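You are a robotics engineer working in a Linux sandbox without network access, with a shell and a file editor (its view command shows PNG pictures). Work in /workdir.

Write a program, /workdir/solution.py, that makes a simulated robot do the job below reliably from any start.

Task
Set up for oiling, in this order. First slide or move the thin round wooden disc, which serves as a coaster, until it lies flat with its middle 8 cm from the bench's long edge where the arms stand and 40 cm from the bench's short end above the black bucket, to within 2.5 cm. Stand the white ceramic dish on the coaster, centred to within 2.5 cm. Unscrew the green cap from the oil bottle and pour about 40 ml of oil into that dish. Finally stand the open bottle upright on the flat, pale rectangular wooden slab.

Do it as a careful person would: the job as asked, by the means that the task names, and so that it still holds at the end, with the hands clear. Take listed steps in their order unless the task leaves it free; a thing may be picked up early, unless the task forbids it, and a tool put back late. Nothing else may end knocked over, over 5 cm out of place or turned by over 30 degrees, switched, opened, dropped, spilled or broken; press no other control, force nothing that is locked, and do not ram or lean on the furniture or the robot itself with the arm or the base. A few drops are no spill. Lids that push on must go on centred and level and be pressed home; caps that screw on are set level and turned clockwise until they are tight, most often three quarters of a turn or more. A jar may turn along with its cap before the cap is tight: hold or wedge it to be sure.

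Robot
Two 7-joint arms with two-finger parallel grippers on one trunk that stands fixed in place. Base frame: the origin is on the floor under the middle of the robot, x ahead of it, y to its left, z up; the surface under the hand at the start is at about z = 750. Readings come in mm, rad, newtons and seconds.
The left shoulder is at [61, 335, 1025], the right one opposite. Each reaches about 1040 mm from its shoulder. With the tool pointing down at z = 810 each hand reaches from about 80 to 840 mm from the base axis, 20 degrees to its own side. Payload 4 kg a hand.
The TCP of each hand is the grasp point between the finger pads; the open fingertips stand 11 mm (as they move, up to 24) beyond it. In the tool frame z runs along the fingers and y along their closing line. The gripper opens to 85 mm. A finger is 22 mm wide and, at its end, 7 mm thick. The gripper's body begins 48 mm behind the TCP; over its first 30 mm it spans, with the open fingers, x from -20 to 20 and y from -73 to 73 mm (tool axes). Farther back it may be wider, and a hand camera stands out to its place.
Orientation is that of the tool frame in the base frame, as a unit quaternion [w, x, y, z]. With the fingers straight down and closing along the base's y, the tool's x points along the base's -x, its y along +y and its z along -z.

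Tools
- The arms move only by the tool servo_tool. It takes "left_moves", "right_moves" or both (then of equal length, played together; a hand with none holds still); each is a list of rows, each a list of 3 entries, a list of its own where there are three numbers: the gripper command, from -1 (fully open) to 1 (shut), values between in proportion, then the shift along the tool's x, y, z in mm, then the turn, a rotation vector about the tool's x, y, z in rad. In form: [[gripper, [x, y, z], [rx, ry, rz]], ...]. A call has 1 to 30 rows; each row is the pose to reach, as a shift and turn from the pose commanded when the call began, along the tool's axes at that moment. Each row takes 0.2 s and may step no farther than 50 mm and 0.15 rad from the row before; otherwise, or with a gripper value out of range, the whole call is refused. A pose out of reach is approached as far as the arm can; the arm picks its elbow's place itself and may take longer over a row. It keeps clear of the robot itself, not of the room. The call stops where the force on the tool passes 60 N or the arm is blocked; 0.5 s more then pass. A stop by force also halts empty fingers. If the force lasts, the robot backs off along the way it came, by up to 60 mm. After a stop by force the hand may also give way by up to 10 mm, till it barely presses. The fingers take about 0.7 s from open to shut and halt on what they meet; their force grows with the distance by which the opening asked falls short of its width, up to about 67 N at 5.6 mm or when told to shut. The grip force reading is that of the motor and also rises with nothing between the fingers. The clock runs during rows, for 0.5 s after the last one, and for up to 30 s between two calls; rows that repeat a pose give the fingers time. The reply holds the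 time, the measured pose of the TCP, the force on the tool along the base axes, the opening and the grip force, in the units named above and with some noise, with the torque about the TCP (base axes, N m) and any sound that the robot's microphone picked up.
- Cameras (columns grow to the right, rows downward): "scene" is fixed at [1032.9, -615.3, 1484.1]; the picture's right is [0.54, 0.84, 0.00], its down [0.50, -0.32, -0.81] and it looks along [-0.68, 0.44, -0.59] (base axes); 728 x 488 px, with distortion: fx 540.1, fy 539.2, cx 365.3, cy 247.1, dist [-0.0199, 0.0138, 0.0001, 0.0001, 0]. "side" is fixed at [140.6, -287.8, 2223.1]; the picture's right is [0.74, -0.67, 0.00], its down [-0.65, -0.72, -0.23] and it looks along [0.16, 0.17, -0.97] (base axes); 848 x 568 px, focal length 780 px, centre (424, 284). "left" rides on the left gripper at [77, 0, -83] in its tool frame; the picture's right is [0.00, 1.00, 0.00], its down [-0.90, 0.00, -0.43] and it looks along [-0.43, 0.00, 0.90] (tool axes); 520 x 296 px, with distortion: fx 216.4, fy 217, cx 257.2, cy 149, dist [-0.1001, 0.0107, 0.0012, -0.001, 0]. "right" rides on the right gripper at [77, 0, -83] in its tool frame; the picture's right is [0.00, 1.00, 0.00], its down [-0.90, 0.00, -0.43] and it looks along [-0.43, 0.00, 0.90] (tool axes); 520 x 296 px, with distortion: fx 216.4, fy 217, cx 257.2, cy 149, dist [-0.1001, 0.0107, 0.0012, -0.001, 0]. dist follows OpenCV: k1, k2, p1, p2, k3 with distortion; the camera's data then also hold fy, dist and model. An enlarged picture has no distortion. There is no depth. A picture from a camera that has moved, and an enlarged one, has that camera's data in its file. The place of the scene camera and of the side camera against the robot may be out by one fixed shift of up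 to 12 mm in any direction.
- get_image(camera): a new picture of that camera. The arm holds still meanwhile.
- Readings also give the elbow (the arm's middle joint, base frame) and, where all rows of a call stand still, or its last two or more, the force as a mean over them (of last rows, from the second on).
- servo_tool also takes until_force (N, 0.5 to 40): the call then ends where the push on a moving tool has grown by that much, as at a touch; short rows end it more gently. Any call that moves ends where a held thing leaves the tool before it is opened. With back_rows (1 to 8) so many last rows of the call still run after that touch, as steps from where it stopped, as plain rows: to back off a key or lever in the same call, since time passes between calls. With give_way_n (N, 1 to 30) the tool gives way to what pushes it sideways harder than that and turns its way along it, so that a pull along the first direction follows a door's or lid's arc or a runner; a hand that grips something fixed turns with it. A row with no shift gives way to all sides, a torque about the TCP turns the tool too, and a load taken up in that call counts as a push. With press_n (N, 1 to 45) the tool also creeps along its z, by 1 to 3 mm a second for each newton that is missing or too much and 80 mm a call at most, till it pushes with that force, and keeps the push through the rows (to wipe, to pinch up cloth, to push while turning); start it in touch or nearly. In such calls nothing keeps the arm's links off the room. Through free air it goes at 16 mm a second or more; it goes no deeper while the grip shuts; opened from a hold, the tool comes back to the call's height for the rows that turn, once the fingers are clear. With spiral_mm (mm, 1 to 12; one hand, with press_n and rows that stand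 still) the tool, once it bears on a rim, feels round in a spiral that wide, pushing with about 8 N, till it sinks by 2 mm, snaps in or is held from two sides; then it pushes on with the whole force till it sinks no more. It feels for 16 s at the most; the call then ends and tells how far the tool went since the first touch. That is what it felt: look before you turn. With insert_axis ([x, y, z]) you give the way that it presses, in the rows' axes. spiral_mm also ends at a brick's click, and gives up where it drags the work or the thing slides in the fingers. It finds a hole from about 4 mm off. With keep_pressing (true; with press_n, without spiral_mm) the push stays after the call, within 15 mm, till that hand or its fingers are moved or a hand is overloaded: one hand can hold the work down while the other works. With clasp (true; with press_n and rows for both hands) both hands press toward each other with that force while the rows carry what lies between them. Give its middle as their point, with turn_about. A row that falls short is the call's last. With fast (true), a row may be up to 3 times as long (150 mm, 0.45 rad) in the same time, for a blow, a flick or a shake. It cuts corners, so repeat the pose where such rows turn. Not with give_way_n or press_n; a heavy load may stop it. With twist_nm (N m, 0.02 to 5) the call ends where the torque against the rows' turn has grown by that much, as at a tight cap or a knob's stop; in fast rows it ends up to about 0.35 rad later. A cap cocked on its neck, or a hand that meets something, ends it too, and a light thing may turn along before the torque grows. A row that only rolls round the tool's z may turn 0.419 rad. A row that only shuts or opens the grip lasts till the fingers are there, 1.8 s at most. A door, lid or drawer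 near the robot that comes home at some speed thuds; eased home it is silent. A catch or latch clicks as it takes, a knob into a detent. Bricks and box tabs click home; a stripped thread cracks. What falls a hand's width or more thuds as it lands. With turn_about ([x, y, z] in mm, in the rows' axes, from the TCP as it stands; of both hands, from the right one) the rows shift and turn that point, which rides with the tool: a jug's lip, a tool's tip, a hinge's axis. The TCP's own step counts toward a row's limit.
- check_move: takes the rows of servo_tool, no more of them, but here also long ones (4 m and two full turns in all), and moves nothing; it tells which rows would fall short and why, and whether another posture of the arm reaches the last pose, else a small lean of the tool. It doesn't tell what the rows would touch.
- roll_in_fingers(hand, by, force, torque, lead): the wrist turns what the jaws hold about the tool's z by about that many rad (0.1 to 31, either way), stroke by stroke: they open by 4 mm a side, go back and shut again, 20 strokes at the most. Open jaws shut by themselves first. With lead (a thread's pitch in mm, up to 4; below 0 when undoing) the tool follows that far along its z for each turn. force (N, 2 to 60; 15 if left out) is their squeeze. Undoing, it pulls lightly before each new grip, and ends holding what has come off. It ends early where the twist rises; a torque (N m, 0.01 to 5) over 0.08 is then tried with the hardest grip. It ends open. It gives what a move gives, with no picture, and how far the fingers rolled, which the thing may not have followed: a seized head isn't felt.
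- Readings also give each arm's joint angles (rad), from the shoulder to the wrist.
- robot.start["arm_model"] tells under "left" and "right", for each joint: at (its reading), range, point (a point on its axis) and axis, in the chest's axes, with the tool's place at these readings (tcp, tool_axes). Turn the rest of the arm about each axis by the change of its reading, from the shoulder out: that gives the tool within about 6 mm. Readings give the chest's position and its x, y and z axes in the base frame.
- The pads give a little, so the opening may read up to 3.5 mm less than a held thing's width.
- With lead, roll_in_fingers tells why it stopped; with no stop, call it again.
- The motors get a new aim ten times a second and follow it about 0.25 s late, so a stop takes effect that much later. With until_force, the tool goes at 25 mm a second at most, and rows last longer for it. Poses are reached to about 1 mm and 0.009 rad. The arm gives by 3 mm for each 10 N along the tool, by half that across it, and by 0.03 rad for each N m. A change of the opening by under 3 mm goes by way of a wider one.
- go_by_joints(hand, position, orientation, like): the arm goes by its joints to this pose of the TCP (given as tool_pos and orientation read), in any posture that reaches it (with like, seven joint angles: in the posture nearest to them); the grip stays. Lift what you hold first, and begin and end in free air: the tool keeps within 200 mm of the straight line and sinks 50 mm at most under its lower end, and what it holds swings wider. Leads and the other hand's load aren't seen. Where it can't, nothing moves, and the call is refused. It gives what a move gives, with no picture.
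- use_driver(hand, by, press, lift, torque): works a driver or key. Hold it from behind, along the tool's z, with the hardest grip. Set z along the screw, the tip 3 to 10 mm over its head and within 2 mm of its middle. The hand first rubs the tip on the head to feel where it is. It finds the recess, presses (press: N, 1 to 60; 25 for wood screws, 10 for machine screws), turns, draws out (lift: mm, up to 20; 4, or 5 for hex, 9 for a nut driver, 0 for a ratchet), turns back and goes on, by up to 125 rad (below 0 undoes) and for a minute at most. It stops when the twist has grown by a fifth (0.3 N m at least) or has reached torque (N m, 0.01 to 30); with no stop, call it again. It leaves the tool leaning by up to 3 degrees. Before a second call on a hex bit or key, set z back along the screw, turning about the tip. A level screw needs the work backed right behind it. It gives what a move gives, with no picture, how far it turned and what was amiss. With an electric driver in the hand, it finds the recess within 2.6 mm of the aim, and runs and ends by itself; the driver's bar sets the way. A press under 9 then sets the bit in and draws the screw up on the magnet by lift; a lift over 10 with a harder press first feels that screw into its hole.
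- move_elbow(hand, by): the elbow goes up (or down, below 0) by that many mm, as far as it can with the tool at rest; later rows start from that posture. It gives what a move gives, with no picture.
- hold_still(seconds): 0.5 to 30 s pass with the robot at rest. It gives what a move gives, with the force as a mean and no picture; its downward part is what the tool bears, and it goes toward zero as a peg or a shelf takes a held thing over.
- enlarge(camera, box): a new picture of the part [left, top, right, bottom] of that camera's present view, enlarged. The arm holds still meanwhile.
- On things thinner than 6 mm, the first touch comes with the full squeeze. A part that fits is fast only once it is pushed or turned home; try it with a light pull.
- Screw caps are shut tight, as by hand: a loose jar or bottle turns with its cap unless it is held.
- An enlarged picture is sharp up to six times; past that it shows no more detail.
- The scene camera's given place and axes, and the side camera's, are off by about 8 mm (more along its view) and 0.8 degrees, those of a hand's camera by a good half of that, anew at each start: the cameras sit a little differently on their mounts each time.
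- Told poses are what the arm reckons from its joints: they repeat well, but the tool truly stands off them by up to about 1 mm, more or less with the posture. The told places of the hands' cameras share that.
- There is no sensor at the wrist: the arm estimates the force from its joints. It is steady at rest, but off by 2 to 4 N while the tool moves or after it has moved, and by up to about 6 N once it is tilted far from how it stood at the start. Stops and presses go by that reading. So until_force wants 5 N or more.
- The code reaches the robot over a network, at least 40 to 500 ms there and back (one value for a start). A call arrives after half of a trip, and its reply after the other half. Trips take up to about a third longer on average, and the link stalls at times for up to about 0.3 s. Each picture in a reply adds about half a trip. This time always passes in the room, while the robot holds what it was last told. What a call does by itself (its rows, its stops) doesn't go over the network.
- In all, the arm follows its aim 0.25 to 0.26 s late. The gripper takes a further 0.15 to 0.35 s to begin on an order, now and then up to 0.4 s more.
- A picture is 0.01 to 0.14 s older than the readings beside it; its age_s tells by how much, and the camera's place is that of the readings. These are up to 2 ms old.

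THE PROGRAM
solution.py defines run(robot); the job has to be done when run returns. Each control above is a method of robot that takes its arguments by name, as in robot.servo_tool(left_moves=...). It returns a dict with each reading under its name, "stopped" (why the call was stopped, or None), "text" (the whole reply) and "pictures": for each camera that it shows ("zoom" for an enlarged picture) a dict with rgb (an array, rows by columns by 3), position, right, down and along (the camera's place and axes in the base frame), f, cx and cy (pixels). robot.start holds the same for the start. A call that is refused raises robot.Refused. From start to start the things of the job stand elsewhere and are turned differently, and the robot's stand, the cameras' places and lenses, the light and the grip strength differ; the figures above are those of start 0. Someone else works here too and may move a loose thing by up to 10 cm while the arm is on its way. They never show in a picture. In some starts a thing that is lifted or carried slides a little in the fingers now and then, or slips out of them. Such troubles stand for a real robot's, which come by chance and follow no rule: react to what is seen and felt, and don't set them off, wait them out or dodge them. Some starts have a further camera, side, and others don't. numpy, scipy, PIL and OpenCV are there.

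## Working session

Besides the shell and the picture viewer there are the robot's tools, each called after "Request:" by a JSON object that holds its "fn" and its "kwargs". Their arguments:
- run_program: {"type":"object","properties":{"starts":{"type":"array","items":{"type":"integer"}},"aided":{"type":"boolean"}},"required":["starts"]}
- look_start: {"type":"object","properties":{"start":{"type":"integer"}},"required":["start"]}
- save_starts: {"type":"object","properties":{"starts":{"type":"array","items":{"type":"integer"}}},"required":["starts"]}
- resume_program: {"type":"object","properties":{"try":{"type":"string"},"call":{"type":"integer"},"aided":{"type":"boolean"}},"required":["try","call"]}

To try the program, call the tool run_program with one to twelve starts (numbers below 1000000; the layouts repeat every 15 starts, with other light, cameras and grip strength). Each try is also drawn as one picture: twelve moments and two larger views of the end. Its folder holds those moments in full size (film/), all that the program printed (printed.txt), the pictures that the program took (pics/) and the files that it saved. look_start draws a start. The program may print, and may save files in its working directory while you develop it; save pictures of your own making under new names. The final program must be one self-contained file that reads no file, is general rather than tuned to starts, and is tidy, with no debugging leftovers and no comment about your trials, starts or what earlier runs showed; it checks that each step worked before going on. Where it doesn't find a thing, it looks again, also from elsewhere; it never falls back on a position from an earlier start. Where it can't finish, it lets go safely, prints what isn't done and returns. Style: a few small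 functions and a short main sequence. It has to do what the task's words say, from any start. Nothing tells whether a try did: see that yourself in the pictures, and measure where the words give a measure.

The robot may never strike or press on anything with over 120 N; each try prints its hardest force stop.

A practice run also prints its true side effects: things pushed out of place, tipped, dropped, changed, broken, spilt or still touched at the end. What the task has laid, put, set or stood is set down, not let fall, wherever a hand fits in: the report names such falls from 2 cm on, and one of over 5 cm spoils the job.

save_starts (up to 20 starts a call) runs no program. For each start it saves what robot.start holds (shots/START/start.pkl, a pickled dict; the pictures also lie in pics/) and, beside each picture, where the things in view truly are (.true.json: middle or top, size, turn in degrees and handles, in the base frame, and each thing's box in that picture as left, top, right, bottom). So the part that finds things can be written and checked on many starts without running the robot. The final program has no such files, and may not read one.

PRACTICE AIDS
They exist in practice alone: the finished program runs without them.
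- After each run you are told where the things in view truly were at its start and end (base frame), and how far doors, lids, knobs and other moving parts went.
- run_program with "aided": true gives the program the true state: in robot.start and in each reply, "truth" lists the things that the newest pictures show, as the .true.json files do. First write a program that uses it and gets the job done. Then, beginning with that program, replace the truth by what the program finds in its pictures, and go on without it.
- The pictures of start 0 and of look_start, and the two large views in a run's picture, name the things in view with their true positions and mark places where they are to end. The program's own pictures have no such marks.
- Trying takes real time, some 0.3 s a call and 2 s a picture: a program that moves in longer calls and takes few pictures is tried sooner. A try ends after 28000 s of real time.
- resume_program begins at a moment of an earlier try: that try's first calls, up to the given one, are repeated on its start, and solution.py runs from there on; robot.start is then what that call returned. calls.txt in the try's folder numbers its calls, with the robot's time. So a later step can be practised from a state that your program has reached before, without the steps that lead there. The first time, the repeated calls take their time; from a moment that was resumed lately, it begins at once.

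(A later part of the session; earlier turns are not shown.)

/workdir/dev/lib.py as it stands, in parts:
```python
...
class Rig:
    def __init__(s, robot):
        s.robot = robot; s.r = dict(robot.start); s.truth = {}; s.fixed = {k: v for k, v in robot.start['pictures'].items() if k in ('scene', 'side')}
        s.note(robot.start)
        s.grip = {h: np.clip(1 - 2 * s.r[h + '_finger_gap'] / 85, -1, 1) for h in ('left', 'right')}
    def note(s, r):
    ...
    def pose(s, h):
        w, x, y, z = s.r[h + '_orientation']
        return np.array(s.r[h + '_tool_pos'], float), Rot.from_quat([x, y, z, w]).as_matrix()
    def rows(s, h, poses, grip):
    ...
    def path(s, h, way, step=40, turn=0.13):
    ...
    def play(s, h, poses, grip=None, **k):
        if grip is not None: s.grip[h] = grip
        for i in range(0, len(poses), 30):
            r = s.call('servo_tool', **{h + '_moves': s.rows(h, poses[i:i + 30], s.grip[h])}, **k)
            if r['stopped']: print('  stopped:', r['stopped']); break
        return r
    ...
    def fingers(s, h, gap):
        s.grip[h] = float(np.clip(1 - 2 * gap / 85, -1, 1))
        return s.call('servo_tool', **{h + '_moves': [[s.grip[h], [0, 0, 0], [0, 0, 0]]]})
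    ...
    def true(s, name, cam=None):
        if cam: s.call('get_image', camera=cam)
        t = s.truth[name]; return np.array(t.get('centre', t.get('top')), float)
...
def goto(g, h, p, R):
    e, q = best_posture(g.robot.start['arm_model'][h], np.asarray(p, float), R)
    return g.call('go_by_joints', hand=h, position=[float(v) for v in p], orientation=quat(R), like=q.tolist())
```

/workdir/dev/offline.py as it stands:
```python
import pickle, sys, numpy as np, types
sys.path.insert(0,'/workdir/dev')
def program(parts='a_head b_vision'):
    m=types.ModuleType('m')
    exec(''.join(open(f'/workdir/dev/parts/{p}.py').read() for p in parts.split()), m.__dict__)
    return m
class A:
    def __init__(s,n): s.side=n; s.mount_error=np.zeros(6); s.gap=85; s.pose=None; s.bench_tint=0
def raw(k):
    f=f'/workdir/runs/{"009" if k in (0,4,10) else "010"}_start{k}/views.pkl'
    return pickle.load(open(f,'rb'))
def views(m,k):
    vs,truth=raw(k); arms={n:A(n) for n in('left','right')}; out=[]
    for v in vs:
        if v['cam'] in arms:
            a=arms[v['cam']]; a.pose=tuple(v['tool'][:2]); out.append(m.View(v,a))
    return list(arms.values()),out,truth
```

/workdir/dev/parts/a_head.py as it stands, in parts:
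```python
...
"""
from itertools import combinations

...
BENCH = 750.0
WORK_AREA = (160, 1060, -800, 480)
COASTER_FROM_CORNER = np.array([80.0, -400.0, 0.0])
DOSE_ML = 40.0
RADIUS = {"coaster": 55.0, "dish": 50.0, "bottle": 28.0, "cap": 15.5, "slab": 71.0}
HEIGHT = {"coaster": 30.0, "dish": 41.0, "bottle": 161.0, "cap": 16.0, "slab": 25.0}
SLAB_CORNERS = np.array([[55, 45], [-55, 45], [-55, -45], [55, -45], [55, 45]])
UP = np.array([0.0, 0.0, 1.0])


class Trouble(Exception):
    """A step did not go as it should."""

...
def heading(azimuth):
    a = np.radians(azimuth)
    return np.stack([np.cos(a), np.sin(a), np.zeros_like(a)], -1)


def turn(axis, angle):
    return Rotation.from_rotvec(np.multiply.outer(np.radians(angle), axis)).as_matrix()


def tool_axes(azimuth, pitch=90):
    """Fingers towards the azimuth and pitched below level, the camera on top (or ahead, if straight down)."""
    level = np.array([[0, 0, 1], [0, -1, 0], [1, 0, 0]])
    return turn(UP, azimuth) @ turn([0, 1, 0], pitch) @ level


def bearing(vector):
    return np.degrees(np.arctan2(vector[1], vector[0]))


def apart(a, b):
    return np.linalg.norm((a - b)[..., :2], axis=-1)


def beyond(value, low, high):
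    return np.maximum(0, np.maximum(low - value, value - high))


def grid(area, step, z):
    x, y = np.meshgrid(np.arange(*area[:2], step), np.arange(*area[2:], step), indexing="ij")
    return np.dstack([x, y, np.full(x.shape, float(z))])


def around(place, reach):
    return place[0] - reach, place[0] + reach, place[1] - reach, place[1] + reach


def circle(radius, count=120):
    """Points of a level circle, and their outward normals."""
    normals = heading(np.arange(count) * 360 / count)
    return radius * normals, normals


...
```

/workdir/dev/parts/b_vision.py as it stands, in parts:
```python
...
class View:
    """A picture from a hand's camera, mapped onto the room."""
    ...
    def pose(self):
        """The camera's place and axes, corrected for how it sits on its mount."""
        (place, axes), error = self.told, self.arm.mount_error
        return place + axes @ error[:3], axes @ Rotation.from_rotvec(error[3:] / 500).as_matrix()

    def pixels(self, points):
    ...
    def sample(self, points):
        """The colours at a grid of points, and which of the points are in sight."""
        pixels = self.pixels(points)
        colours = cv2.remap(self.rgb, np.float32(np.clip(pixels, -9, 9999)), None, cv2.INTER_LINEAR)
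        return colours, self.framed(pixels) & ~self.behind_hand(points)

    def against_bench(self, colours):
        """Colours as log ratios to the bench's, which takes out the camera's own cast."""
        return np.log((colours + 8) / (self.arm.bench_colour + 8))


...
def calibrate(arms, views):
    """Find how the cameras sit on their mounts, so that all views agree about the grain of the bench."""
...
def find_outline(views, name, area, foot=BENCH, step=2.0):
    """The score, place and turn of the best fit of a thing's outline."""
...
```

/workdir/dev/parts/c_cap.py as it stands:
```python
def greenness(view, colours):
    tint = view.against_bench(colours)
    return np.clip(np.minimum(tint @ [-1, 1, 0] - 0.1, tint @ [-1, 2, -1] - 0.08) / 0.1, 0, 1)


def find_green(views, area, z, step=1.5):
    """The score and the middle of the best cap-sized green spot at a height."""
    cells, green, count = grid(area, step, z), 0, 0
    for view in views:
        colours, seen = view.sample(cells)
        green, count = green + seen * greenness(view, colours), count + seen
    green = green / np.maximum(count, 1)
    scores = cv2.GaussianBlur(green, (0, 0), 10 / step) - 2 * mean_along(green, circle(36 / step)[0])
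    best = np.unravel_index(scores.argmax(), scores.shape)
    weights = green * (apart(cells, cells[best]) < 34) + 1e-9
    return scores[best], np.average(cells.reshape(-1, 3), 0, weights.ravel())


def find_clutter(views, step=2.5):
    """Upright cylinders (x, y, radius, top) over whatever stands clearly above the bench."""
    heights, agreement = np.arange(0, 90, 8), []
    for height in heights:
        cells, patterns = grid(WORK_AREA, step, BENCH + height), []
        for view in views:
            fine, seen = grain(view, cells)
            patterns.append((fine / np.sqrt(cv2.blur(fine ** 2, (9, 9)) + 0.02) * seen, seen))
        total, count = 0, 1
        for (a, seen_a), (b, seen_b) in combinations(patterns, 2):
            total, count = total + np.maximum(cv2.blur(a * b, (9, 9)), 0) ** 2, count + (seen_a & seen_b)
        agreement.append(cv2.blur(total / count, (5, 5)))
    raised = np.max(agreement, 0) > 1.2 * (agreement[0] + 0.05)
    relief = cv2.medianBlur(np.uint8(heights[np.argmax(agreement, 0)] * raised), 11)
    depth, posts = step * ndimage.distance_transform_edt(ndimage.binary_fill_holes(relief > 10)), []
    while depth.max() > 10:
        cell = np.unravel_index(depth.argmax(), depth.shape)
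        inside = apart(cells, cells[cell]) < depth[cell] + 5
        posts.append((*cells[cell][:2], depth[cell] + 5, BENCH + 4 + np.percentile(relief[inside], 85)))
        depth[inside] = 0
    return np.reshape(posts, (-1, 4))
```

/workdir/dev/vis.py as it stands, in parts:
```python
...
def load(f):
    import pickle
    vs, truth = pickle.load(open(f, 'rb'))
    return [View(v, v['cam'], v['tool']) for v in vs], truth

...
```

```bash
cd /workdir; python - <<'E'
s=open('dev/parts/c_cap.py').read()
s=s.replace("    green = green / np.maximum(count, 1)\n    scores","    green = green / np.maximum(count, min(len(views), 2.5))\n    scores")
s=s.replace('''def find_clutter''','''def green_extent(view, foot):
    """Seen from the side, near the neck of a bottle that stands here: the green's middle, lower edge and area."""
    tcp, axes = view.tool
    upright = tool_frame_up(axes)
    across, up = np.moveaxis(grid((-50, 50, 100, 180), 0.5, 0)[..., :2], -1, 0)
    colours, seen = view.sample(foot + across[..., None] * axes[:, 1] + up[..., None] * upright)
    green = seen & (greenness(view, cv2.GaussianBlur(colours, (0, 0), 1)) > 0.5)
    patches, count = ndimage.label(ndimage.binary_closing(ndimage.binary_opening(green), np.ones((3, 13))))
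    if not count:
        raise Trouble("the bottle's neck is not in sight")
    patch = patches == 1 + np.argmax(np.bincount(patches.ravel())[1:])
    return (across[patch].min() + across[patch].max()) / 2, np.ptp(across[patch]), up[patch].min(), patch.sum() / 4


def find_clutter''')
open('dev/parts/c_cap.py','w').write(s)
E
cat > /tmp/t5.py <<'E'
import sys; sys.path.insert(0,'/workdir/dev')
from offline import *
import cv2, json, glob
m=program('a_head b_vision c_cap'); cal=pickle.load(open('/workdir/my/cal.pkl','rb'))
a=A('left'); a.mount_error,a.bench_colour=cal[0][0]; a.gap=55
m.tool_frame_up=lambda axes: axes@[np.cos(np.radians(8)),0,-np.sin(np.radians(8))]
for f in ['007_start0/pics/043_left','007_start0/pics/050_left','008_start0/pics/091_left','008_start0/pics/103_left','008_start0/pics/116_left']:
    pic=json.load(open('/workdir/runs/'+f+'.json')); pic['rgb']=cv2.imread('/workdir/runs/'+f+'.png')[...,::-1]
    C=np.column_stack([pic[k] for k in('right','down','along')]); T=np.array([[0,1,0],[-.903,0,-.429],[-.429,0,.903]]).T
    R=C@T.T; a.pose=(np.array(pic['position'])-R@[77,0,-83],R)
    v=m.View(pic,a); foot=a.pose[0]+2*R[:,2]-75*m.tool_frame_up(R)
    print(f,np.round(m.green_extent(v,foot),1))
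E
python /tmp/t5.py
```

```text
007_start0/pics/043_left [  1.   30.  135.5 770.5]
007_start0/pics/050_left [  0.5  29.  135.5  92. ]
008_start0/pics/091_left [  0.5  30.  135.  124. ]
008_start0/pics/103_left [  0.5  30.  134.5 121.8]
008_start0/pics/116_left [  0.5  30.  135.  107.5]
```

```bash
cd /workdir; python - <<'E'
s=open('dev/parts/c_cap.py').read()
i=s.index('def green_extent'); j=s.index('def find_clutter')
s=s[:i]+'''def find_neck(view):
    """For a hand in the side grip: how far the bottle stands off its due place (across, ahead, up), and if capped."""
    tcp, axes = view.tool
    upright = axes @ (UP @ tool_axes(0, SIDE_PITCH))
    across, up = np.moveaxis(grid((-50, 50, 20, 105), 0.5, 0)[..., :2], -1, 0)
    colours, seen = view.sample(tcp + across[..., None] * axes[:, 1] + up[..., None] * upright)
    green = seen & (greenness(view, cv2.GaussianBlur(colours, (0, 0), 1)) > 0.5)
    patches, count = ndimage.label(ndimage.binary_closing(ndimage.binary_opening(green), np.ones((15, 9))))
    areas = np.bincount(patches.ravel(), minlength=2)[1:] / 4
    if areas.max() < 25:
        raise Trouble("the bottle's neck is not where the hand should have it")
    neck = np.isin(patches, 1 + np.flatnonzero(areas > areas.max() / 4))
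    left, right = across[neck].min(), across[neck].max()
    farther = 30.8 / (right - left)
    offset = [farther * (left + right) / 2, 72 * (farther - 1), 88 - farther * (88 - up[neck].min()) - 60.5]
    return np.array(offset), areas.max() * farther ** 2 > 350


'''+s[j:]
s+='''
# The dish's inside, from its middle to its rim: radius, height over its foot, and the oil up to there in ml.
BOWL = np.array([[0, 8.5, 0], [19.4, 8.5, 1], [29.0, 13.4, 9], [34.7, 16.85, 20], [38.3, 19.3, 30],
                 [40.2, 23.0, 48], [41.3, 26.7, 67], [43.0, 35.0, 113]])


def oil_in_dish(view, dish):
    """The ml of oil in the dish, from how far the yellow reaches up its far wall."""
    sector = heading(bearing(dish - view.pose[0]) + np.arange(-45, 46))
    steps = np.linspace(0, len(BOWL) - 1, 200)
    radius, height, volume = (np.interp(steps, np.arange(len(BOWL)), column) for column in BOWL.T)
    colours = view.sample(dish + radius[:, None, None] * sector + height[:, None, None] * UP)[0]
    yellow = np.median(view.against_bench(colours) @ [0, 1, -1], 1)
    oily = yellow - np.median(yellow[-25:]) > 0.15
    return np.interp(oily.sum(), np.arange(200), volume)

'''
open('dev/parts/c_cap.py','w').write(s)
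s=open('dev/parts/a_head.py').read()
s=s.replace('UP = np.array([0.0, 0.0, 1.0])\n','UP = np.array([0.0, 0.0, 1.0])\n\nCLEAR = 1010.0  # an empty hand at this height passes over everything\nSIDE_PITCH = 8\n')
open('dev/parts/a_head.py','w').write(s)
E
cat > dev/parts/d_arm.py <<'E'

# ---------------------------------------------------------------- arms

class Arm:
    """One arm with its gripper and camera. A pose is the TCP's place and the tool's axes."""

    def __init__(self, robot, readings, side):
        self.robot, self.readings, self.side = robot, readings, side
        self.shoulder = np.add(readings["chest position"], readings["arm_model"][side]["point"][1])
        self.home = np.array([400, np.sign(self.shoulder[1]) * 380, 1130]), tool_axes(0)
        self.mount_error, self.bench_colour = np.zeros(6), None
        self.grip, self.holds, self.sideways = -1.0, None, False

    @property
    def pose(self):
        w, x, y, z = self.readings[self.side + "_orientation"]
        return np.array(self.readings[self.side + "_tool_pos"], float), Rotation.from_quat([x, y, z, w]).as_matrix()

    @property
    def gap(self):
        return self.readings[self.side + "_finger_gap"]

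    def call(self, control, **arguments):
        reply = getattr(self.robot, control)(**arguments)
        self.readings.update(reply)
        return reply

    def look(self):
        return View(self.call("get_image", camera=self.side)["pictures"][self.side], self)

    def zoom(self, box):
        return View(self.call("enlarge", camera=self.side, box=box)["pictures"]["zoom"], self)

    def set_gap(self, gap):
        self.grip = 1 - 2 * gap / 85
        self.call("servo_tool", **{self.side + "_moves": [[self.grip, [0, 0, 0], [0, 0, 0]]]})

    def follow(self, poses, pace, **options):
        """Go straight from pose to pose, at most pace mm a row. Returns why the arm stopped early, if it did."""
        stations = []
        for (p0, r0), (p1, r1) in zip([self.pose, *poses], poses):
            spin = Rotation.from_matrix(r1 @ r0.T)
            count = int(max(np.linalg.norm(p1 - p0), 300 * spin.magnitude()) / pace) + 1
            stations += [(p0 + (p1 - p0) * share, Rotation.from_rotvec(spin.as_rotvec() * share).as_matrix() @ r0)
                         for share in np.arange(1, count + 1) / count]
        for first in range(0, len(stations), 22):
            tcp, axes = self.pose
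            rows = [[self.grip, ((p - tcp) @ axes).tolist(), Rotation.from_matrix(axes.T @ r).as_rotvec().tolist()]
                    for p, r in stations[first:first + 22]]
            stopped = self.call("servo_tool", **{self.side + "_moves": rows}, **options)["stopped"]
            if stopped:
                return stopped
        return None

    def move(self, *poses, pace=40, **options):
        stopped = self.follow(poses, pace, **options)
        (tcp, axes), (place, wanted) = self.pose, poses[-1]
        if stopped or np.linalg.norm(tcp - place) > 10 or np.abs(axes - wanted).max() > 0.08:
            raise Trouble(f"the {self.side} hand did not get to its place ({stopped or 'out of reach'})")

    def shift(self, by, **options):
        tcp, axes = self.pose
        self.move((tcp + by, axes), **options)

    def lower(self, depth):
        """Go gently down, no farther than depth. Returns whether something was met."""
        tcp, axes = self.pose
        return bool(self.follow([(tcp - depth * UP, axes)], 3, until_force=7))

    def travel(self, place, axes):
        """Take the empty hand to a pose, over the top of everything, turning it the way the wrist can."""
        tcp, now = self.pose
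        start, end = (np.append(p[:2], max(p[2], CLEAR)) for p in (tcp, place))
        poses = [(start, now), (end, axes), (place, axes)]
        if not self.sideways and now[:2, 0] @ axes[:2, 0] < 0.1:
            poses.insert(1, ((start + end) / 2, tool_axes(bearing((start + end) / 2 - self.shoulder))))
        self.move(*poses)

    def park(self):
        self.travel(*(SIDE_HOME if self.sideways else self.home))

    def set_posture(self, sideways):
        """Change, high in free air, between the wrist's posture for the side grip and its usual one."""
        if sideways != self.sideways:
            self.park()
            (place, axes), joints = (SIDE_HOME, SIDE_JOINTS) if sideways else (self.home, DOWN_JOINTS)
            orientation = np.roll(Rotation.from_matrix(axes).as_quat(), 1).tolist()
            reply = self.call("go_by_joints", hand=self.side, position=place.tolist(), orientation=orientation, like=joints)
            self.sideways = sideways
            if reply["stopped"]:
                raise Trouble(f"the {self.side} arm could not change its posture")


SIDE_HOME = np.array([520.0, 300.0, 1110.0]), tool_axes(-65, SIDE_PITCH)
SIDE_JOINTS = [-0.65, 0.5, 0.0, 1.9, 1.8, -1.6, -0.65]
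DOWN_JOINTS = [-0.15, 0.1, 0.0, 1.5, 0.0, 1.55, 0.15]


# ---------------------------------------------------------------- planning

UPPER_ARM, FOREARM, HAND_LENGTH = 421.0, 314.0, 309.0
HAND = np.array(  # balls (x, y, z, radius) in the tool's frame that fill the hand and its camera
    [[0, y, z, 12] for y in (-28, 28) for z in (3, -25)] + [[0, y, -63, 22] for y in (-52, 0, 52)]
    + [[0, 0, z, 46] for z in (-110, -160, -210, -260, -310)]
    + [[77, y, -95, 20] for y in (-30, 0, 30)] + [[-45, 0, -122, 22]], float)


def strain(arm, places, axes):
    """A cost for poses near the ends of the arm's reach and of its wrist's range."""
    pointing, reach = axes[..., 2], places - HAND_LENGTH * axes[..., 2] - arm.shoulder
    length = np.linalg.norm(reach, axis=-1)
    outward = reach * [1, 1, 0] / np.linalg.norm(reach[..., :2], axis=-1, keepdims=True)
    at_wrist = np.arccos(np.clip((FOREARM ** 2 + length ** 2 - UPPER_ARM ** 2) / (2 * FOREARM * length), -1, 1))
    slope = (np.arcsin(reach[..., 2] / length) - at_wrist)[..., None]
    bend = np.degrees(np.arccos(np.sum((np.cos(slope) * outward + np.sin(slope) * UP) * pointing, -1)))
    roll = -pointing[..., 2] * np.sum(axes[..., 0] * outward, -1)
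    return beyond(length, 340, 680) ** 2 + 10 * beyond(bend, 25, 100) ** 2 + (200 * beyond(roll, -0.55, 1)) ** 2


def crowding(posts, places, axes, balls):
    """A cost for poses that bring any of the balls near a post (x, y, radius, top, weight)."""
    centres = places[..., None, :] + np.swapaxes(axes @ balls[:, :3].T, -1, -2)
    cost = np.zeros(centres.shape[:-2])
    for x, y, radius, top, weight in posts:
        beside = np.hypot(centres[..., 0] - x, centres[..., 1] - y) - radius - balls[:, 3]
        above = centres[..., 2] - top - balls[:, 3]
        cost += weight * np.clip(np.minimum(30 - beside, 30 - 3 * above), 0, None).max(-1) ** 3 / 10
    return cost


def with_load(name, offset, axes):
    """The balls of a hand that has this thing, with the TCP at this offset from the thing's foot."""
    ring = circle(RADIUS[name] - 8, 12)[0]
    levels = np.linspace(8, HEIGHT[name] - 8, 2 + int(HEIGHT[name] // 80))
    centres = (np.vstack([ring + z * UP for z in levels]) - offset) @ axes
    return np.vstack([HAND, np.column_stack([centres, np.full(len(centres), 8)])])


def route(job, arm, name, foot, grip, freedom=(1, 1, 0.3, 0.3)):
    """Poses that take a thing's foot to a place, on a curve that bends (in x, y, z and turn) round the rest."""
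    (tcp, now), (offset, axes) = arm.pose, grip
    span = np.linalg.norm(foot + offset - tcp)
    share = np.linspace(0, 1, 3 + int(span / 20))[1:, None]
    line = tcp + share * (foot + offset - tcp)
    turning = Rotation.from_rotvec(share * Rotation.from_matrix(axes @ now.T).as_rotvec()).as_matrix() @ now
    waves = np.sin(np.pi * share * [1, 2, 3]) / [1, 2, 3]
    posts, balls, random = job.posts(name), with_load(name, offset, axes), np.random.default_rng(0)
    best, spread = np.zeros((3, 4)), np.multiply(freedom, span / 3)
    for _ in range(8):
        trials = best + spread * random.normal(size=(120, 3, 4)) * np.linspace(0, 1, 120)[:, None, None]
        bends = waves @ trials
        bends[..., 2] = np.abs(bends[..., 2])
        places = line + bends[..., :3]
        axes_on_way = turn(UP, bends[..., 3].ravel()).reshape(*bends.shape[:2], 3, 3) @ turning
        feet = places - axes_on_way @ (offset @ axes)
        costs = (crowding(posts, places, axes_on_way, balls) + strain(arm, places, axes_on_way) / 4
                 + job.off_bench(feet, RADIUS[name] + 15) ** 2 / 4 + 3 * bends[..., 2] + np.abs(bends[..., 3]) / 4
                 + np.linalg.norm(np.diff(places, axis=1, prepend=np.tile(tcp, (120, 1, 1))), axis=-1)).sum(1)
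        pick = costs.argmin()
        best, spread = trials[pick], 0.7 * spread
    return list(zip(places[pick], axes_on_way[pick]))


def grips(name, like=None):
    """The ways to take hold of a thing: the TCP's offset from its foot, the tool's axes, and a cost."""
    if name == "coaster":
        for azimuth, pitch in product(range(-90, 121, 30), (90, 72)):
            axes = tool_axes(azimuth, pitch)
            yield HEIGHT[name] * UP - 23 * axes[:, 2], axes, 20 * (90 - pitch) + abs(azimuth - 20) / 10
    if name == "dish":
        leans, rolls = ((20, 25, 30), (-90, 90)) if like is None else ((20,), (90 * np.sign(like[2, 1]),))
        for azimuth, lean, roll in product(range(-120, 91, 10), leans, rolls):
            axes = tool_axes(azimuth, 90 - lean) @ turn(UP, -roll)
            yield HEIGHT[name] * UP - 47 * heading(azimuth) + 3 * axes[:, 2], axes, 40 * (lean - 20) + abs(azimuth + 25)
    if name == "bottle":
        for azimuth in range(-130, 21, 5):
            axes = tool_axes(azimuth, SIDE_PITCH)
            yield 75 * UP - 2 * axes[:, 2], axes, abs(azimuth + 70) / 2


def best_grip(job, arm, name, feet, back_off, foot_costs=0):
    """Of all grips and these places for a thing, the pair that leaves the hand the most room and reach."""
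    feet, posts, choices = np.reshape(feet, (-1, 3)), job.posts(name), []
    for offset, axes, cost in grips(name, arm.pose[1] if arm.holds else None):
        places = (feet + offset)[:, None] - np.multiply.outer([0, back_off / 2, back_off], axes[:, 2])
        costs = crowding(posts, places, axes, with_load(name, offset, axes) if arm.holds else HAND).max(1)
        costs += strain(arm, places[:, 0], axes) + foot_costs + cost
        choices.append((costs.min(), feet[costs.argmin()], (offset, axes)))
    return min(choices, key=lambda choice: choice[0])[1:]

E
cat > dev/parts/e_job.py <<'E'

# ---------------------------------------------------------------- what is known

SURVEY = {  # x, y, z, azimuth, pitch
    "left": [(470, 0, 1130, -90, 90), (700, 130, 1130, 0, 65), (420, 200, 1150, 0, 72)],
    "right": [(480, -150, 1130, 90, 90), (660, -250, 1130, 0, 65), (420, -330, 1150, 0, 72)],
}
THINGS = ("coaster", "dish", "slab", "bottle")


class Job:
    """The arms, and what has been seen of the bench and the things on it."""

    def __init__(self, robot):
        readings = dict(robot.start)
        self.arms = self.left, self.right = Arm(robot, readings, "left"), Arm(robot, readings, "right")
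        self.corner, self.places, self.slab_turn, self.clutter = None, {}, 0, []
        self.capped, self.poured = True, False

    @property
    def coaster_goal(self):
        return self.corner + COASTER_FROM_CORNER

    def off_bench(self, places, margin):
        """How far places lie outside the bench, less a margin along its edges."""
        x, y = np.moveaxis((places - self.corner)[..., :2], -1, 0)
        return beyond(x, margin, 690 - margin) + beyond(y, -np.inf, -margin)

    def posts(self, but):
        """Everything but one thing as upright cylinders: x, y, radius, top, and the weight of keeping off."""
        posts = [(*post, 0.15) for post in self.clutter]
        for name, place in self.places.items():
            top = place[2] + HEIGHT[name]
            if name == "slab":
                corners = place[:2] + (SLAB_CORNERS[:4] - 14 * np.sign(SLAB_CORNERS[:4])) @ turn(UP, self.slab_turn)[:2, :2].T
                posts += [(*place[:2], 54, top, 1)] + [(*corner, 20, top, 1) for corner in corners]
            elif name != but:
                posts.append((*place[:2], RADIUS[name], top, 1))
        return posts

    def locate(self, name, views, area=None, bottle_foot=BENCH):
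        """Look for a thing, near its last place unless an area is given. Notes its place and tells if it is there."""
        area = area or around(self.places[name], 190)
        if name == "bottle":
            score, neck = find_green(views, area, bottle_foot + (150 if self.capped else 139))
            found, place = score > (0.4 if self.capped else 0.12), np.append(neck[:2], bottle_foot)
        else:
            fits = [find_outline(views, name, area)]
            if name == "dish" and "coaster" in self.places:
                fits.append(find_outline(views, name, area, BENCH + HEIGHT["coaster"]))
                fits = [fit for fit in fits if (apart(fit[1], self.places["coaster"]) < 70) == (fit[1][2] > BENCH)]
            score, place, angle = max(fits, key=lambda fit: fit[0], default=(0, None, 0))
            found = score > 0.33
            if found and name == "slab":
                self.slab_turn = angle
        if found:
            self.places[name] = place
        return found


def tour(job, shift):
    """Pictures of the whole bench from both hands."""
    views = [arm.look() for arm in job.arms]
    job.right.park()
    for arm in job.arms:
        arm.set_posture(sideways=False)
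        arm.grip = -1.0
        for *place, azimuth, pitch in SURVEY[arm.side]:
            arm.travel(np.add(place, shift), tool_axes(azimuth, pitch))
            views.append(arm.look())
        arm.park()
        views.append(arm.look())
    return views


def survey(job):
    """Find the bench's corner, the things of the job and the clutter, from other places too if need be."""
    for shift in ((0, 0, 0), (-50, 60, -40), (-30, -70, 30)):
        views = tour(job, shift)
        if job.corner is None:
            calibrate(job.arms, views)
            score, corner, _ = find_outline(views, "corner", WORK_AREA)
            if score < 0.33:
                continue
            job.corner = corner
        area = job.corner[0] - 10, job.corner[0] + 720, job.corner[1] - 1000, job.corner[1] + 10
        missing = [name for name in THINGS if not job.locate(name, views, area)]
        if "coaster" in missing and "dish" not in missing and job.places["dish"][2] > BENCH:
            missing.remove("coaster")
        if not missing:
            job.clutter = [post for post in find_clutter(views) if not job.off_bench(post[:3], 30)
                           and all(apart(post[:3], place) > RADIUS[name] + 35 for name, place in job.places.items())]
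            return
    raise Trouble("the bench, or one of the things on it, cannot be found")


# ---------------------------------------------------------------- handling

def close_in(job, arm, name, stages):
    """Bring the empty hand up to a thing by stages, looking at each one and starting anew if it has moved.

    A stage is a way back along the fingers and a way up from the grip, which is returned.
    """
    for _ in range(4):
        offset, axes = best_grip(job, arm, name, job.places[name], stages[-1][0] + 50)[1]
        for back, up in stages:
            expected = job.places[name]
            go = arm.travel if (back, up) == stages[0] else lambda *pose: arm.move(pose)
            go(expected + offset - back * axes[:, 2] + up * UP, axes)
            found = job.locate(name, [arm.look()])
            if not found and (back, up) == stages[0]:
                raise Trouble(f"the {name} is not where it was")
            if not found or apart(job.places[name], expected) > 12:
                break
        else:
            return offset, axes
    raise Trouble(f"the {name} does not keep its place")


def take(arm, name, widths):
    arm.set_gap(0)
    arm.holds = name
    check_hold(arm, widths)


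def check_hold(arm, widths):
    if beyond(arm.gap, *widths):
        raise Trouble(f"the {arm.side} hand does not have the {arm.holds}")


def carry(job, arm, foot, grip):
    arm.move(*route(job, arm, arm.holds, foot, grip), pace=25)


def set_down(arm, drop):
    """Lower what the hand holds until it stands, which should be after about this drop."""
    if not arm.lower(drop + 10):
        raise Trouble(f"the {arm.holds} met nothing to stand on")


def release(arm):
    """Open the hand and draw it back along its fingers."""
    arm.set_gap(85 if arm.sideways else 45)
    arm.holds = None
    arm.shift(-60 * arm.pose[1][:, 2], pace=15)


def watch(job, place):
    """Bring the right hand to where its camera sees a place past the left hand."""
    poses = [(np.append((place - 170 * heading(azimuth))[:2], CLEAR), tool_axes(azimuth, pitch))
             for azimuth, pitch in product((70, 50, 90, 30), (58, 66))]
    job.right.grip = -1.0
    job.right.travel(*min(poses, key=lambda pose: strain(job.right, *pose)))


# ---------------------------------------------------------------- the steps

def place_coaster(job):
    """Slide the disc to its place under two fingertips."""
    arm = job.right
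    if apart(job.places["coaster"], job.coaster_goal) < 15:
        return
    arm.grip = 0.3
    offset, axes = close_in(job, arm, "coaster", [(0, 190), (0, 80)])
    for _ in range(5):
        arm.move((job.places["coaster"] + offset + 12 * UP, axes), pace=20)
        if not arm.lower(22):
            raise Trouble("the fingers did not meet the coaster")
        way = route(job, arm, "coaster", job.coaster_goal, (offset, axes), freedom=(1, 1, 0, 0))
        arm.follow([(np.append(place[:2], arm.pose[0][2]), axes) for place, _ in way], 15, press_n=10)
        job.places["coaster"] = np.append((arm.pose[0] - offset)[:2], BENCH)
        arm.shift(110 * UP, pace=25)
        if not job.locate("coaster", [arm.look()]):
            raise Trouble("the coaster did not come along")
        if apart(job.places["coaster"], job.coaster_goal) < 6:
            return arm.park()
    raise Trouble("the coaster does not get to its place")


def dish_on_coaster(job):
    return job.places["dish"][2] > BENCH and apart(job.places["dish"], job.places["coaster"]) < 12


def place_dish(job):
    """Take the dish by its rim and stand it on the coaster."""
    arm = job.left
    if dish_on_coaster(job):
        return
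    arm.grip = 0.0
    offset, axes = close_in(job, arm, "dish", [(230, 0), (110, 0), (55, 0)])
    arm.move((job.places["dish"] + offset, axes), pace=5, until_force=10)
    take(arm, "dish", (3, 14))
    arm.shift(max(BENCH + 45 - job.places["dish"][2], 10) * UP, pace=10)
    watch(job, job.places["coaster"])
    if not job.locate("coaster", [job.right.look()]) or apart(job.places["coaster"], job.coaster_goal) > 15:
        raise Trouble("the coaster is no longer in its place")
    job.right.park()
    carry(job, arm, *best_grip(job, arm, "dish", job.places["coaster"] + 45 * UP, 60))
    check_hold(arm, (3, 14))
    set_down(arm, 15)
    release(arm)
    arm.shift(70 * UP)
    job.places["dish"] = job.places["coaster"] + HEIGHT["coaster"] * UP
    if not job.locate("dish", [arm.look()]) or not dish_on_coaster(job):
        raise Trouble("the dish does not stand in the middle of the coaster")
    arm.park()


def take_bottle(job):
    """Take the standing bottle from the side with the left hand, unless that has it already."""
    arm = job.left
    if arm.holds == "bottle":
        return
    arm.grip = -1.0
    arm.set_posture(sideways=True)
    offset, axes = close_in(job, arm, "bottle", [(70, 190), (50, 110)])
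    grasp = job.places["bottle"] + offset
    arm.move((grasp - 50 * axes[:, 2], axes), pace=20)
    arm.move((grasp, axes), pace=10)
    across, ahead, _ = find_neck(arm.look())[0]
    if abs(across) > 12 or abs(ahead) > 25:
        raise Trouble("the bottle is not between the fingers")
    arm.shift(across * axes[:, 1] + (ahead - 2) * np.cross(UP, axes[:, 1]), pace=10)
    take(arm, "bottle", (48, 60))
    job.neck, job.capped = find_neck(arm.look())


def check_bottle(job):
    """Make sure that the bottle still sits in the fingers as it was taken."""
    check_hold(job.left, (48, 60))
    if np.any(np.abs(find_neck(job.left.look())[0] - job.neck) > (6, 9, 6)):
        raise Trouble("the bottle has slid in the fingers")


def bring_bottle(job, feet, height, foot_costs=0):
    """Lift the bottle a little and carry it to the best of these places, its foot this high above the bench."""
    arm = job.left
    take_bottle(job)
    arm.shift(max(BENCH + 75 + min(height, 30) - arm.pose[0][2], 0) * UP, pace=10)
    check_bottle(job)
    foot, grip = best_grip(job, arm, "bottle", feet, 60, foot_costs)
    carry(job, arm, np.append(foot[:2], BENCH + height), grip)
    job.places["bottle"] = foot
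    check_bottle(job)


def unscrew_cap(job):
    """Stand the bottle where both hands reach it, hold it, screw off its cap and lay that on the bench."""
    arm = job.right
    if not job.capped:
        return
    spots = grid(around(job.coaster_goal + [100, 190, 0], 150), 20, BENCH).reshape(-1, 3)
    costs = (strain(arm, spots + 200 * UP, tool_axes(30)) + job.off_bench(spots, 70) ** 2
             + apart(spots, job.coaster_goal + [90, 170, 0]) / 2)
    bring_bottle(job, spots, 25, costs)
    set_down(job.left, 25)
    arm.grip = -0.1
    axes = tool_axes(bearing(job.places["bottle"] - arm.shoulder))
    arm.travel(job.places["bottle"] + 235 * UP, axes)
    if not job.locate("bottle", [arm.look()], around(job.places["bottle"], 70)):
        raise Trouble("the cap is not in sight")
    arm.move((job.places["bottle"] + 200 * UP, axes))
    arm.move((job.places["bottle"] + 170 * UP, axes), pace=5, until_force=10)
    for _ in range(3):
        reply = arm.call("roll_in_fingers", hand="right", by=-12, force=30, torque=2, lead=-3)
        if "come off" in (reply["stopped"] or ""):
            break
    else:
        raise Trouble("the cap does not come off")
    arm.grip, arm.holds = 1.0, "cap"
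    arm.shift(25 * UP, pace=8)
    job.capped = find_neck(job.left.look())[1]
    if job.capped:
        raise Trouble("the cap is still on the bottle")
    lay_cap_down(job)


def lay_cap_down(job):
    """Lay the cap on a free spot near by, clear of the left hand, without taking it over the dish."""
    arm, (tcp, axes), (left_tcp, left_axes) = job.right, job.right.pose, job.left.pose
    posts = job.posts("cap") + [(*(left_tcp + left_axes @ ball[:3])[:2], ball[3] + 15, CLEAR, 1) for ball in HAND]
    spots = grid(around(tcp, 330), 20, BENCH + 25).reshape(-1, 3)
    ways = tcp + np.linspace(0, 1, 15)[:, None, None] * (spots - tcp)
    choices = []
    for azimuth in range(-30, 121, 30):
        axes = tool_axes(azimuth)
        costs = (crowding(posts, spots, axes, with_load("cap", 25 * UP, axes)) + strain(arm, spots, axes)
                 + job.off_bench(spots, 70) ** 2 + apart(spots, tcp) + beyond(apart(ways, job.places["dish"]).min(0), 90, np.inf) ** 2)
        choices.append((costs.min(), spots[costs.argmin()], axes))
    _, spot, axes = min(choices, key=lambda choice: choice[0])
    arm.move((np.append(spot[:2], tcp[2]), axes), (spot + 15 * UP, axes), pace=25)
    set_down(arm, 15)
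    release(arm)
    job.places["cap"] = spot - 25 * UP
    arm.park()


def pouring_pose(dish, azimuth, tilt):
    """The left hand's pose that tips the bottle towards the dish, with the lip drawing up to its middle."""
    tipping = turn(heading(azimuth), tilt)
    lip = dish + np.interp(tilt, (0, 50), (125, 10)) * heading(azimuth + 90)
    tcp = lip - tipping @ (83 * UP + 2 * heading(azimuth) + 12 * heading(azimuth - 90))
    return np.append(tcp[:2], dish[2] + 94), tipping @ tool_axes(azimuth, SIDE_PITCH)


def pour_oil(job):
    """Tip the bottle little by little while the right hand's camera gauges the oil in the dish."""
    arm, eye = job.left, job.right
    if job.poured:
        return
    eye.grip = -1.0
    eye.travel(job.places["dish"] + [-20, -170, 150], tool_axes(0))
    view = eye.look()
    if not job.locate("dish", [view]) or not dish_on_coaster(job):
        raise Trouble("the dish is no longer on the coaster")
    dish, azimuth = job.places["dish"], -95
    u, v = view.pixels(dish + 30 * UP)
    box = [float(edge) for edge in (u - 80, v - 60, min(u + 80, view.rgb.shape[1]), v + 60)]

    def gauge(wait):
        eye.call("hold_still", seconds=wait)
        return oil_in_dish(eye.zoom(box), dish)

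    def tip(*tilts, pace=15):
        arm.move(*[pouring_pose(dish, azimuth, tilt) for tilt in tilts], pace=pace)

    ml = gauge(0.5)
    take_bottle(job)
    arm.shift(30 * UP, pace=10)
    check_bottle(job)
    tcp, axes = pouring_pose(dish, azimuth, 0)
    offset = 75 * UP - 2 * axes[:, 2]
    carry(job, arm, tcp - offset, (offset, axes))
    check_bottle(job)
    tilt = 50
    tip(*range(10, tilt + 1, 10))
    while ml < DOSE_ML - 2 and tilt < 110:
        before, ml = ml, gauge(0.5)
        if ml > DOSE_ML - 5:
            tip(tilt - 8)
            ml = gauge(3)
            if ml < DOSE_ML - 2:
                tip(tilt)
        elif ml - before < 2.5:
            tilt += 2 if ml < 0.7 else 0.4
            tip(tilt)
    tip(*range(50, -1, -10))
    if ml < DOSE_ML - 2:
        raise Trouble("the bottle gives no more oil")
    job.poured = True


def place_bottle(job):
    """Stand the open bottle in the middle of the slab."""
    arm, eye = job.left, job.right
    for _ in range(3):
        expected = job.places["slab"]
        watch(job, expected)
        if not job.locate("slab", [eye.look()]):
            raise Trouble("the slab is not where it was")
        bring_bottle(job, job.places["slab"] + HEIGHT["slab"] * UP, HEIGHT["slab"] + 15)
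        if job.locate("slab", [eye.look()]) and apart(job.places["slab"], job.places["bottle"]) < 12:
            break
    else:
        raise Trouble("the slab does not keep its place")
    set_down(arm, 15)
    release(arm)
    arm.shift(110 * UP, pace=25)
    standing = job.locate("bottle", [arm.look()], bottle_foot=BENCH + HEIGHT["slab"])
    if not standing or apart(job.places["bottle"], job.places["slab"]) > 20:
        raise Trouble("the bottle does not stand in the middle of the slab")
    for arm in job.arms:
        arm.park()


STEPS = {
    "slide the coaster to its place": place_coaster,
    "stand the dish on the coaster": place_dish,
    "unscrew the cap": unscrew_cap,
    "pour the oil": pour_oil,
    "stand the bottle on the slab": place_bottle,
}


def run(robot):
    job = Job(robot)
    survey(job)
    for step in STEPS.values():
        step(job)
E
sed -i 's/^from itertools import combinations$/from itertools import combinations, product/' dev/parts/a_head.py
cat > dev/tail.py <<'E'


# ================= development logging (not part of the program)
import pickle as _pk, time as _time, traceback as _tb
np.set_printoptions(precision=1, suppress=True, linewidth=200)
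_TRUE = {}; _LOG = {'views': []}; _JOB = []
_NAMES = {'coaster': 'thin plinth', 'dish': 'oil dish', 'slab': 'square plinth', 'bottle': 'oil bottle'}
_call = Arm.call
def _logged(self, control, **a):
    r = _call(self, control, **a); _LOG['n'] = _LOG.get('n', 0) + 1
    for t in r.get('truth') or []:
        old = _TRUE.get(t['name'])
        if old and 'centre' in t and np.linalg.norm(np.subtract(old['centre'], t['centre'])) > 3 and 'cap' not in t['name']:
            print('      truth', t['name'], old['centre'], '->', t['centre'], 'tilt', t.get('tilt'))
        _TRUE[t['name']] = t
    if r['stopped'] or 'short' in r['text']: print('   #', _LOG['n'], self.side, control, 'STOP', (r['stopped'] or r['text'][:200])[:110], self.pose[0], 'gap', self.gap)
    return r
Arm.call = _logged
_vinit = View.__init__
def _v(self, picture, arm):
    _vinit(self, picture, arm)
    _LOG['views'].append(dict(picture, tool=arm.pose, gap=arm.gap, side=arm.side, n=_LOG.get('n', 0), truth=dict(_TRUE), holds=arm.holds))
View.__init__ = _v
def _wrap(name, show):
    f = globals()[name]
    def g(*a, **k):
        r = f(*a, **k); print('   #', _LOG.get('n'), name, show(r, *a, **k)); return r
    globals()[name] = g
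_wrap('find_outline', lambda r, v, n, *a, **k: f'{n} {r[0]:.2f} {r[1]} {r[2]}')
_wrap('find_green', lambda r, *a, **k: f'{r[0]:.2f} {r[1]}')
_wrap('find_neck', lambda r, *a, **k: f'{r}')
_wrap('oil_in_dish', lambda r, *a, **k: f'{r:.1f} t {_JOB[0].left.readings["t"]} tilt {np.degrees(np.arcsin(min(1,abs(_JOB[0].left.pose[1][2,1])/.99))):.1f} {_JOB[0].left.pose[1][2,0]:.3f}')
_wrap('best_grip', lambda r, j, arm, n, *a, **k: f'{n} {r[0]} az {bearing(r[1][1][:, 2] + 1e-3 * r[1][1][:, 0]):.0f} z {r[1][1][2, 2]:.2f} cam {bearing(r[1][1][:, 0]):.0f}')
_wrap('route', lambda r, *a, **k: ' '.join(str(p.round().astype(int)) for p, _ in r[::max(1, len(r) // 5)]))
_loc = Job.locate
def _locate(self, name, *a, **k):
    r = _loc(self, name, *a, **k); t = _TRUE.get(_NAMES[name])
    if not r or t: print('     locate', name, 'found' if r else 'NOT FOUND', t and name in self.places and (self.places[name] - t['centre'])[:2])
    return r
Job.locate = _locate
_jinit = Job.__init__
def _j(self, robot): _jinit(self, robot); _JOB[:] = [self]
Job.__init__ = _j
def _step(k, f):
    def g(job):
        print('==', k, '#', _LOG.get('n'), 't', job.left.readings['t']); _LOG.setdefault('states', {})[_LOG.get('n')] = _state(job); return f(job)
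    return g
def _state(job):
    import copy
    return copy.deepcopy(({k: v for k, v in vars(job).items() if k not in ('arms', 'left', 'right')}, [{k: v for k, v in vars(a).items() if k not in ('robot', 'readings')} for a in job.arms]))
for _k in STEPS: STEPS[_k] = _step(_k, STEPS[_k])
_run = run
def run(robot):
    try: _run(robot)
    except Exception: print('EXC', _tb.format_exc()[-900:])
    job = _JOB[0]; _LOG['end'] = _state(job); print('end t', job.left.readings['t'], 'calls', _LOG.get('n'))
    _pk.dump(_LOG, open('log.pkl', 'wb'))
E
cat > dev/build.sh <<'E'
#!/bin/bash
cd /workdir; cat dev/parts/*.py > solution.py
for t in "$@"; do cat dev/$t.py >> solution.py; done
python -m py_compile solution.py && wc -l solution.py
E
chmod +x dev/build.sh; dev/build.sh tail
cat > /tmp/t6.py <<'E'
import sys,time; sys.path.insert(0,'/workdir/dev')
from offline import *
import cv2
np.set_printoptions(precision=0, suppress=True, linewidth=200)
m=program('a_head b_vision c_cap d_arm e_job'); cal=pickle.load(open('/workdir/my/cal.pkl','rb'))
st=pickle.load(open('/workdir/shots/0/start.pkl','rb'))
class Rb: start=st
def setpose(arm,p,R):
    arm.readings[arm.side+'_tool_pos']=list(p); arm.readings[arm.side+'_orientation']=list(np.roll(m.Rotation.from_matrix(R).as_quat(),1))
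tiles=[]
for k in range(15):
    arms,vs,t=views(m,k)
    for a,c in zip(arms,cal[k]): a.mount_error,a.bench_colour=c
    job=m.Job(Rb); job.corner=m.find_outline(vs,'corner',m.WORK_AREA)[1]
    m.tour=lambda j,s:vs
    m.survey(job); t0=time.time()
    im=np.full((330,460,3),255,np.uint8); P=lambda q:(int((520-q[1])/2.6),int((1060-q[0])/2.6))
    cv2.rectangle(im,P(job.corner),P(job.corner+[690,-1300,0]),(0,0,0))
    for x,y,r,top,w in job.posts(None): cv2.circle(im,P((x,y)),int(r/2.6),(0,0,0) if w==1 else (170,170,170))
    out=[]
    def show(arm,name,foot,grip,col,**kw):
        way=m.route(job,arm,name,foot,grip,**kw); feet=[p-R@(grip[0]@grip[1]) for p,R in way]
        cv2.polylines(im,[np.array([P(q) for q in feet])],False,col,2)
        for p,R in (arm.pose,way[-1]): cv2.line(im,P(p),P(p-309*R[:,2]),col); cv2.circle(im,P(p+R@[77,0,-90]),3,col)
        pl,ax=map(np.array,zip(*way)); hard=[p for p in job.posts(name) if p[4]==1]
        out.append(f"{name} crowd {m.crowding(hard,pl,ax,m.with_load(name,*grip)).max():.0f} strain {m.strain(arm,pl,ax).max():.0f} z {max(f[2] for f in feet)-750:.0f}")
        setpose(arm,*way[-1]); job.places[name]=foot
    L,R=job.arms
    f,g=m.best_grip(job,R,'coaster',job.places['coaster'],50); setpose(R,f+g[0],g[1]); show(R,'coaster',job.coaster_goal,g,(0,160,0),freedom=(1,1,0,0))
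    f,g=m.best_grip(job,L,'dish',job.places['dish'],105); setpose(L,f+g[0]+45*m.UP,g[1]); L.holds='dish'; out.append(f'lean {np.degrees(np.arccos(-g[1][2,2])):.0f}')
    show(L,'dish',*m.best_grip(job,L,'dish',job.places['coaster']+45*m.UP,60),(255,0,0)); job.places['dish']=job.places['coaster']+30*m.UP; L.holds=None
    f,g=m.best_grip(job,L,'bottle',job.places['bottle'],100); setpose(L,f+g[0]+25*m.UP,g[1]); L.holds='bottle'
    spots = m.grid(m.around(job.coaster_goal + [100, 190, 0], 150), 20, 750).reshape(-1, 3)
    costs = (m.strain(R, spots + 200 * m.UP, m.tool_axes(30)) + job.off_bench(spots, 70) ** 2+ m.apart(spots, job.coaster_goal + [90, 170, 0]) / 2)
    f,g=m.best_grip(job,L,'bottle',spots,60,costs); show(L,'bottle',f+25*m.UP,g,(0,0,255))
    tcp,ax=m.pouring_pose(job.places['dish'],-95,0); off=75*m.UP-2*ax[:,2]; show(L,'bottle',tcp-off,(off,ax),(255,0,255))
    f,g=m.best_grip(job,L,'bottle',job.places['slab']+25*m.UP,60); show(L,'bottle',f+15*m.UP,g,(0,140,255))
    print(k,f'{time.time()-t0:.1f}s',*out,sep=' | ',flush=True); cv2.putText(im,str(k),(3,15),0,0.6,(0,0,0)); tiles.append(im)
tiles.append(tiles[0]*0)
cv2.imwrite('/workdir/my/m.png',np.vstack([np.hstack(tiles[i:i+4]) for i in range(0,16,4)]))
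E
python /tmp/t6.py
```

```text
970 solution.py
0 | 2.9s | coaster crowd 0 strain 0 z 0 | lean 20 | dish crowd 0 strain 0 z 45 | bottle crowd 0 strain 0 z 25 | bottle crowd 0 strain 0 z 49 | bottle crowd 0 strain 0 z 48
1 | 2.5s | coaster crowd 565 strain 0 z 0 | lean 20 | dish crowd 1 strain 4 z 46 | bottle crowd 0 strain 0 z 25 | bottle crowd 1 strain 0 z 49 | bottle crowd 0 strain 0 z 44
2 | 2.9s | coaster crowd 0 strain 0 z 0 | lean 20 | dish crowd 0 strain 1 z 45 | bottle crowd 0 strain 136 z 25 | bottle crowd 0 strain 0 z 49 | bottle crowd 0 strain 0 z 48
3 | 3.2s | coaster crowd 17 strain 0 z 0 | lean 20 | dish crowd 0 strain 5 z 45 | bottle crowd 0 strain 138 z 25 | bottle crowd 0 strain 1 z 49 | bottle crowd 0 strain 0 z 47
4 | 2.8s | coaster crowd 0 strain 0 z 0 | lean 25 | dish crowd 0 strain 6 z 49 | bottle crowd 0 strain 0 z 25 | bottle crowd 1 strain 0 z 49 | bottle crowd 0 strain 0 z 47
5 | 2.1s | coaster crowd 0 strain 0 z 0 | lean 20 | dish crowd 0 strain 0 z 45 | bottle crowd 0 strain 0 z 25 | bottle crowd 0 strain 0 z 49 | bottle crowd 0 strain 0 z 48
6 | 3.3s | coaster crowd 0 strain 0 z 0 | lean 20 | dish crowd 0 strain 0 z 45 | bottle crowd 0 strain 0 z 25 | bottle crowd 0 strain 0 z 49 | bottle crowd 0 strain 0 z 47
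7 | 3.7s | coaster crowd 0 strain 0 z 0 | lean 20 | dish crowd 0 strain 0 z 45 | bottle crowd 0 strain 36 z 25 | bottle crowd 0 strain 0 z 49 | bottle crowd 0 strain 0 z 48
8 | 3.2s | coaster crowd 0 strain 0 z 0 | lean 20 | dish crowd 0 strain 3 z 45 | bottle crowd 0 strain 0 z 25 | bottle crowd 0 strain 0 z 49 | bottle crowd 0 strain 0 z 48
9 | 3.4s | coaster crowd 0 strain 0 z 0 | lean 30 | dish crowd 0 strain 0 z 54 | bottle crowd 0 strain 1 z 25 | bottle crowd 0 strain 0 z 49 | bottle crowd 0 strain 0 z 47
10 | 3.3s | coaster crowd 0 strain 205 z 0 | lean 20 | dish crowd 50 strain 3 z 46 | bottle crowd 0 strain 0 z 25 | bottle crowd 0 strain 0 z 49 | bottle crowd 0 strain 0 z 48
11 | 3.4s | coaster crowd 0 strain 0 z 0 | lean 30 | dish crowd 0 strain 1 z 53 | bottle crowd 0 strain 0 z 25 | bottle crowd 0 strain 0 z 49 | bottle crowd 0 strain 0 z 48
12 | 3.8s | coaster crowd 0 strain 0 z 0 | lean 20 | dish crowd 0 strain 2 z 45 | bottle crowd 0 strain 5 z 26 | bottle crowd 0 strain 0 z 49 | bottle crowd 0 strain 0 z 47
13 | 3.1s | coaster crowd 0 strain 0 z 0 | lean 20 | dish crowd 0 strain 0 z 45 | bottle crowd 0 strain 0 z 25 | bottle crowd 0 strain 0 z 49 | bottle crowd 0 strain 0 z 48
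14 | 2.8s | coaster crowd 0 strain 0 z 0 | lean 20 | dish crowd 0 strain 0 z 45 | bottle crowd 0 strain 3 z 25 | bottle crowd 0 strain 0 z 49 | bottle crowd 0 strain 0 z 48
```

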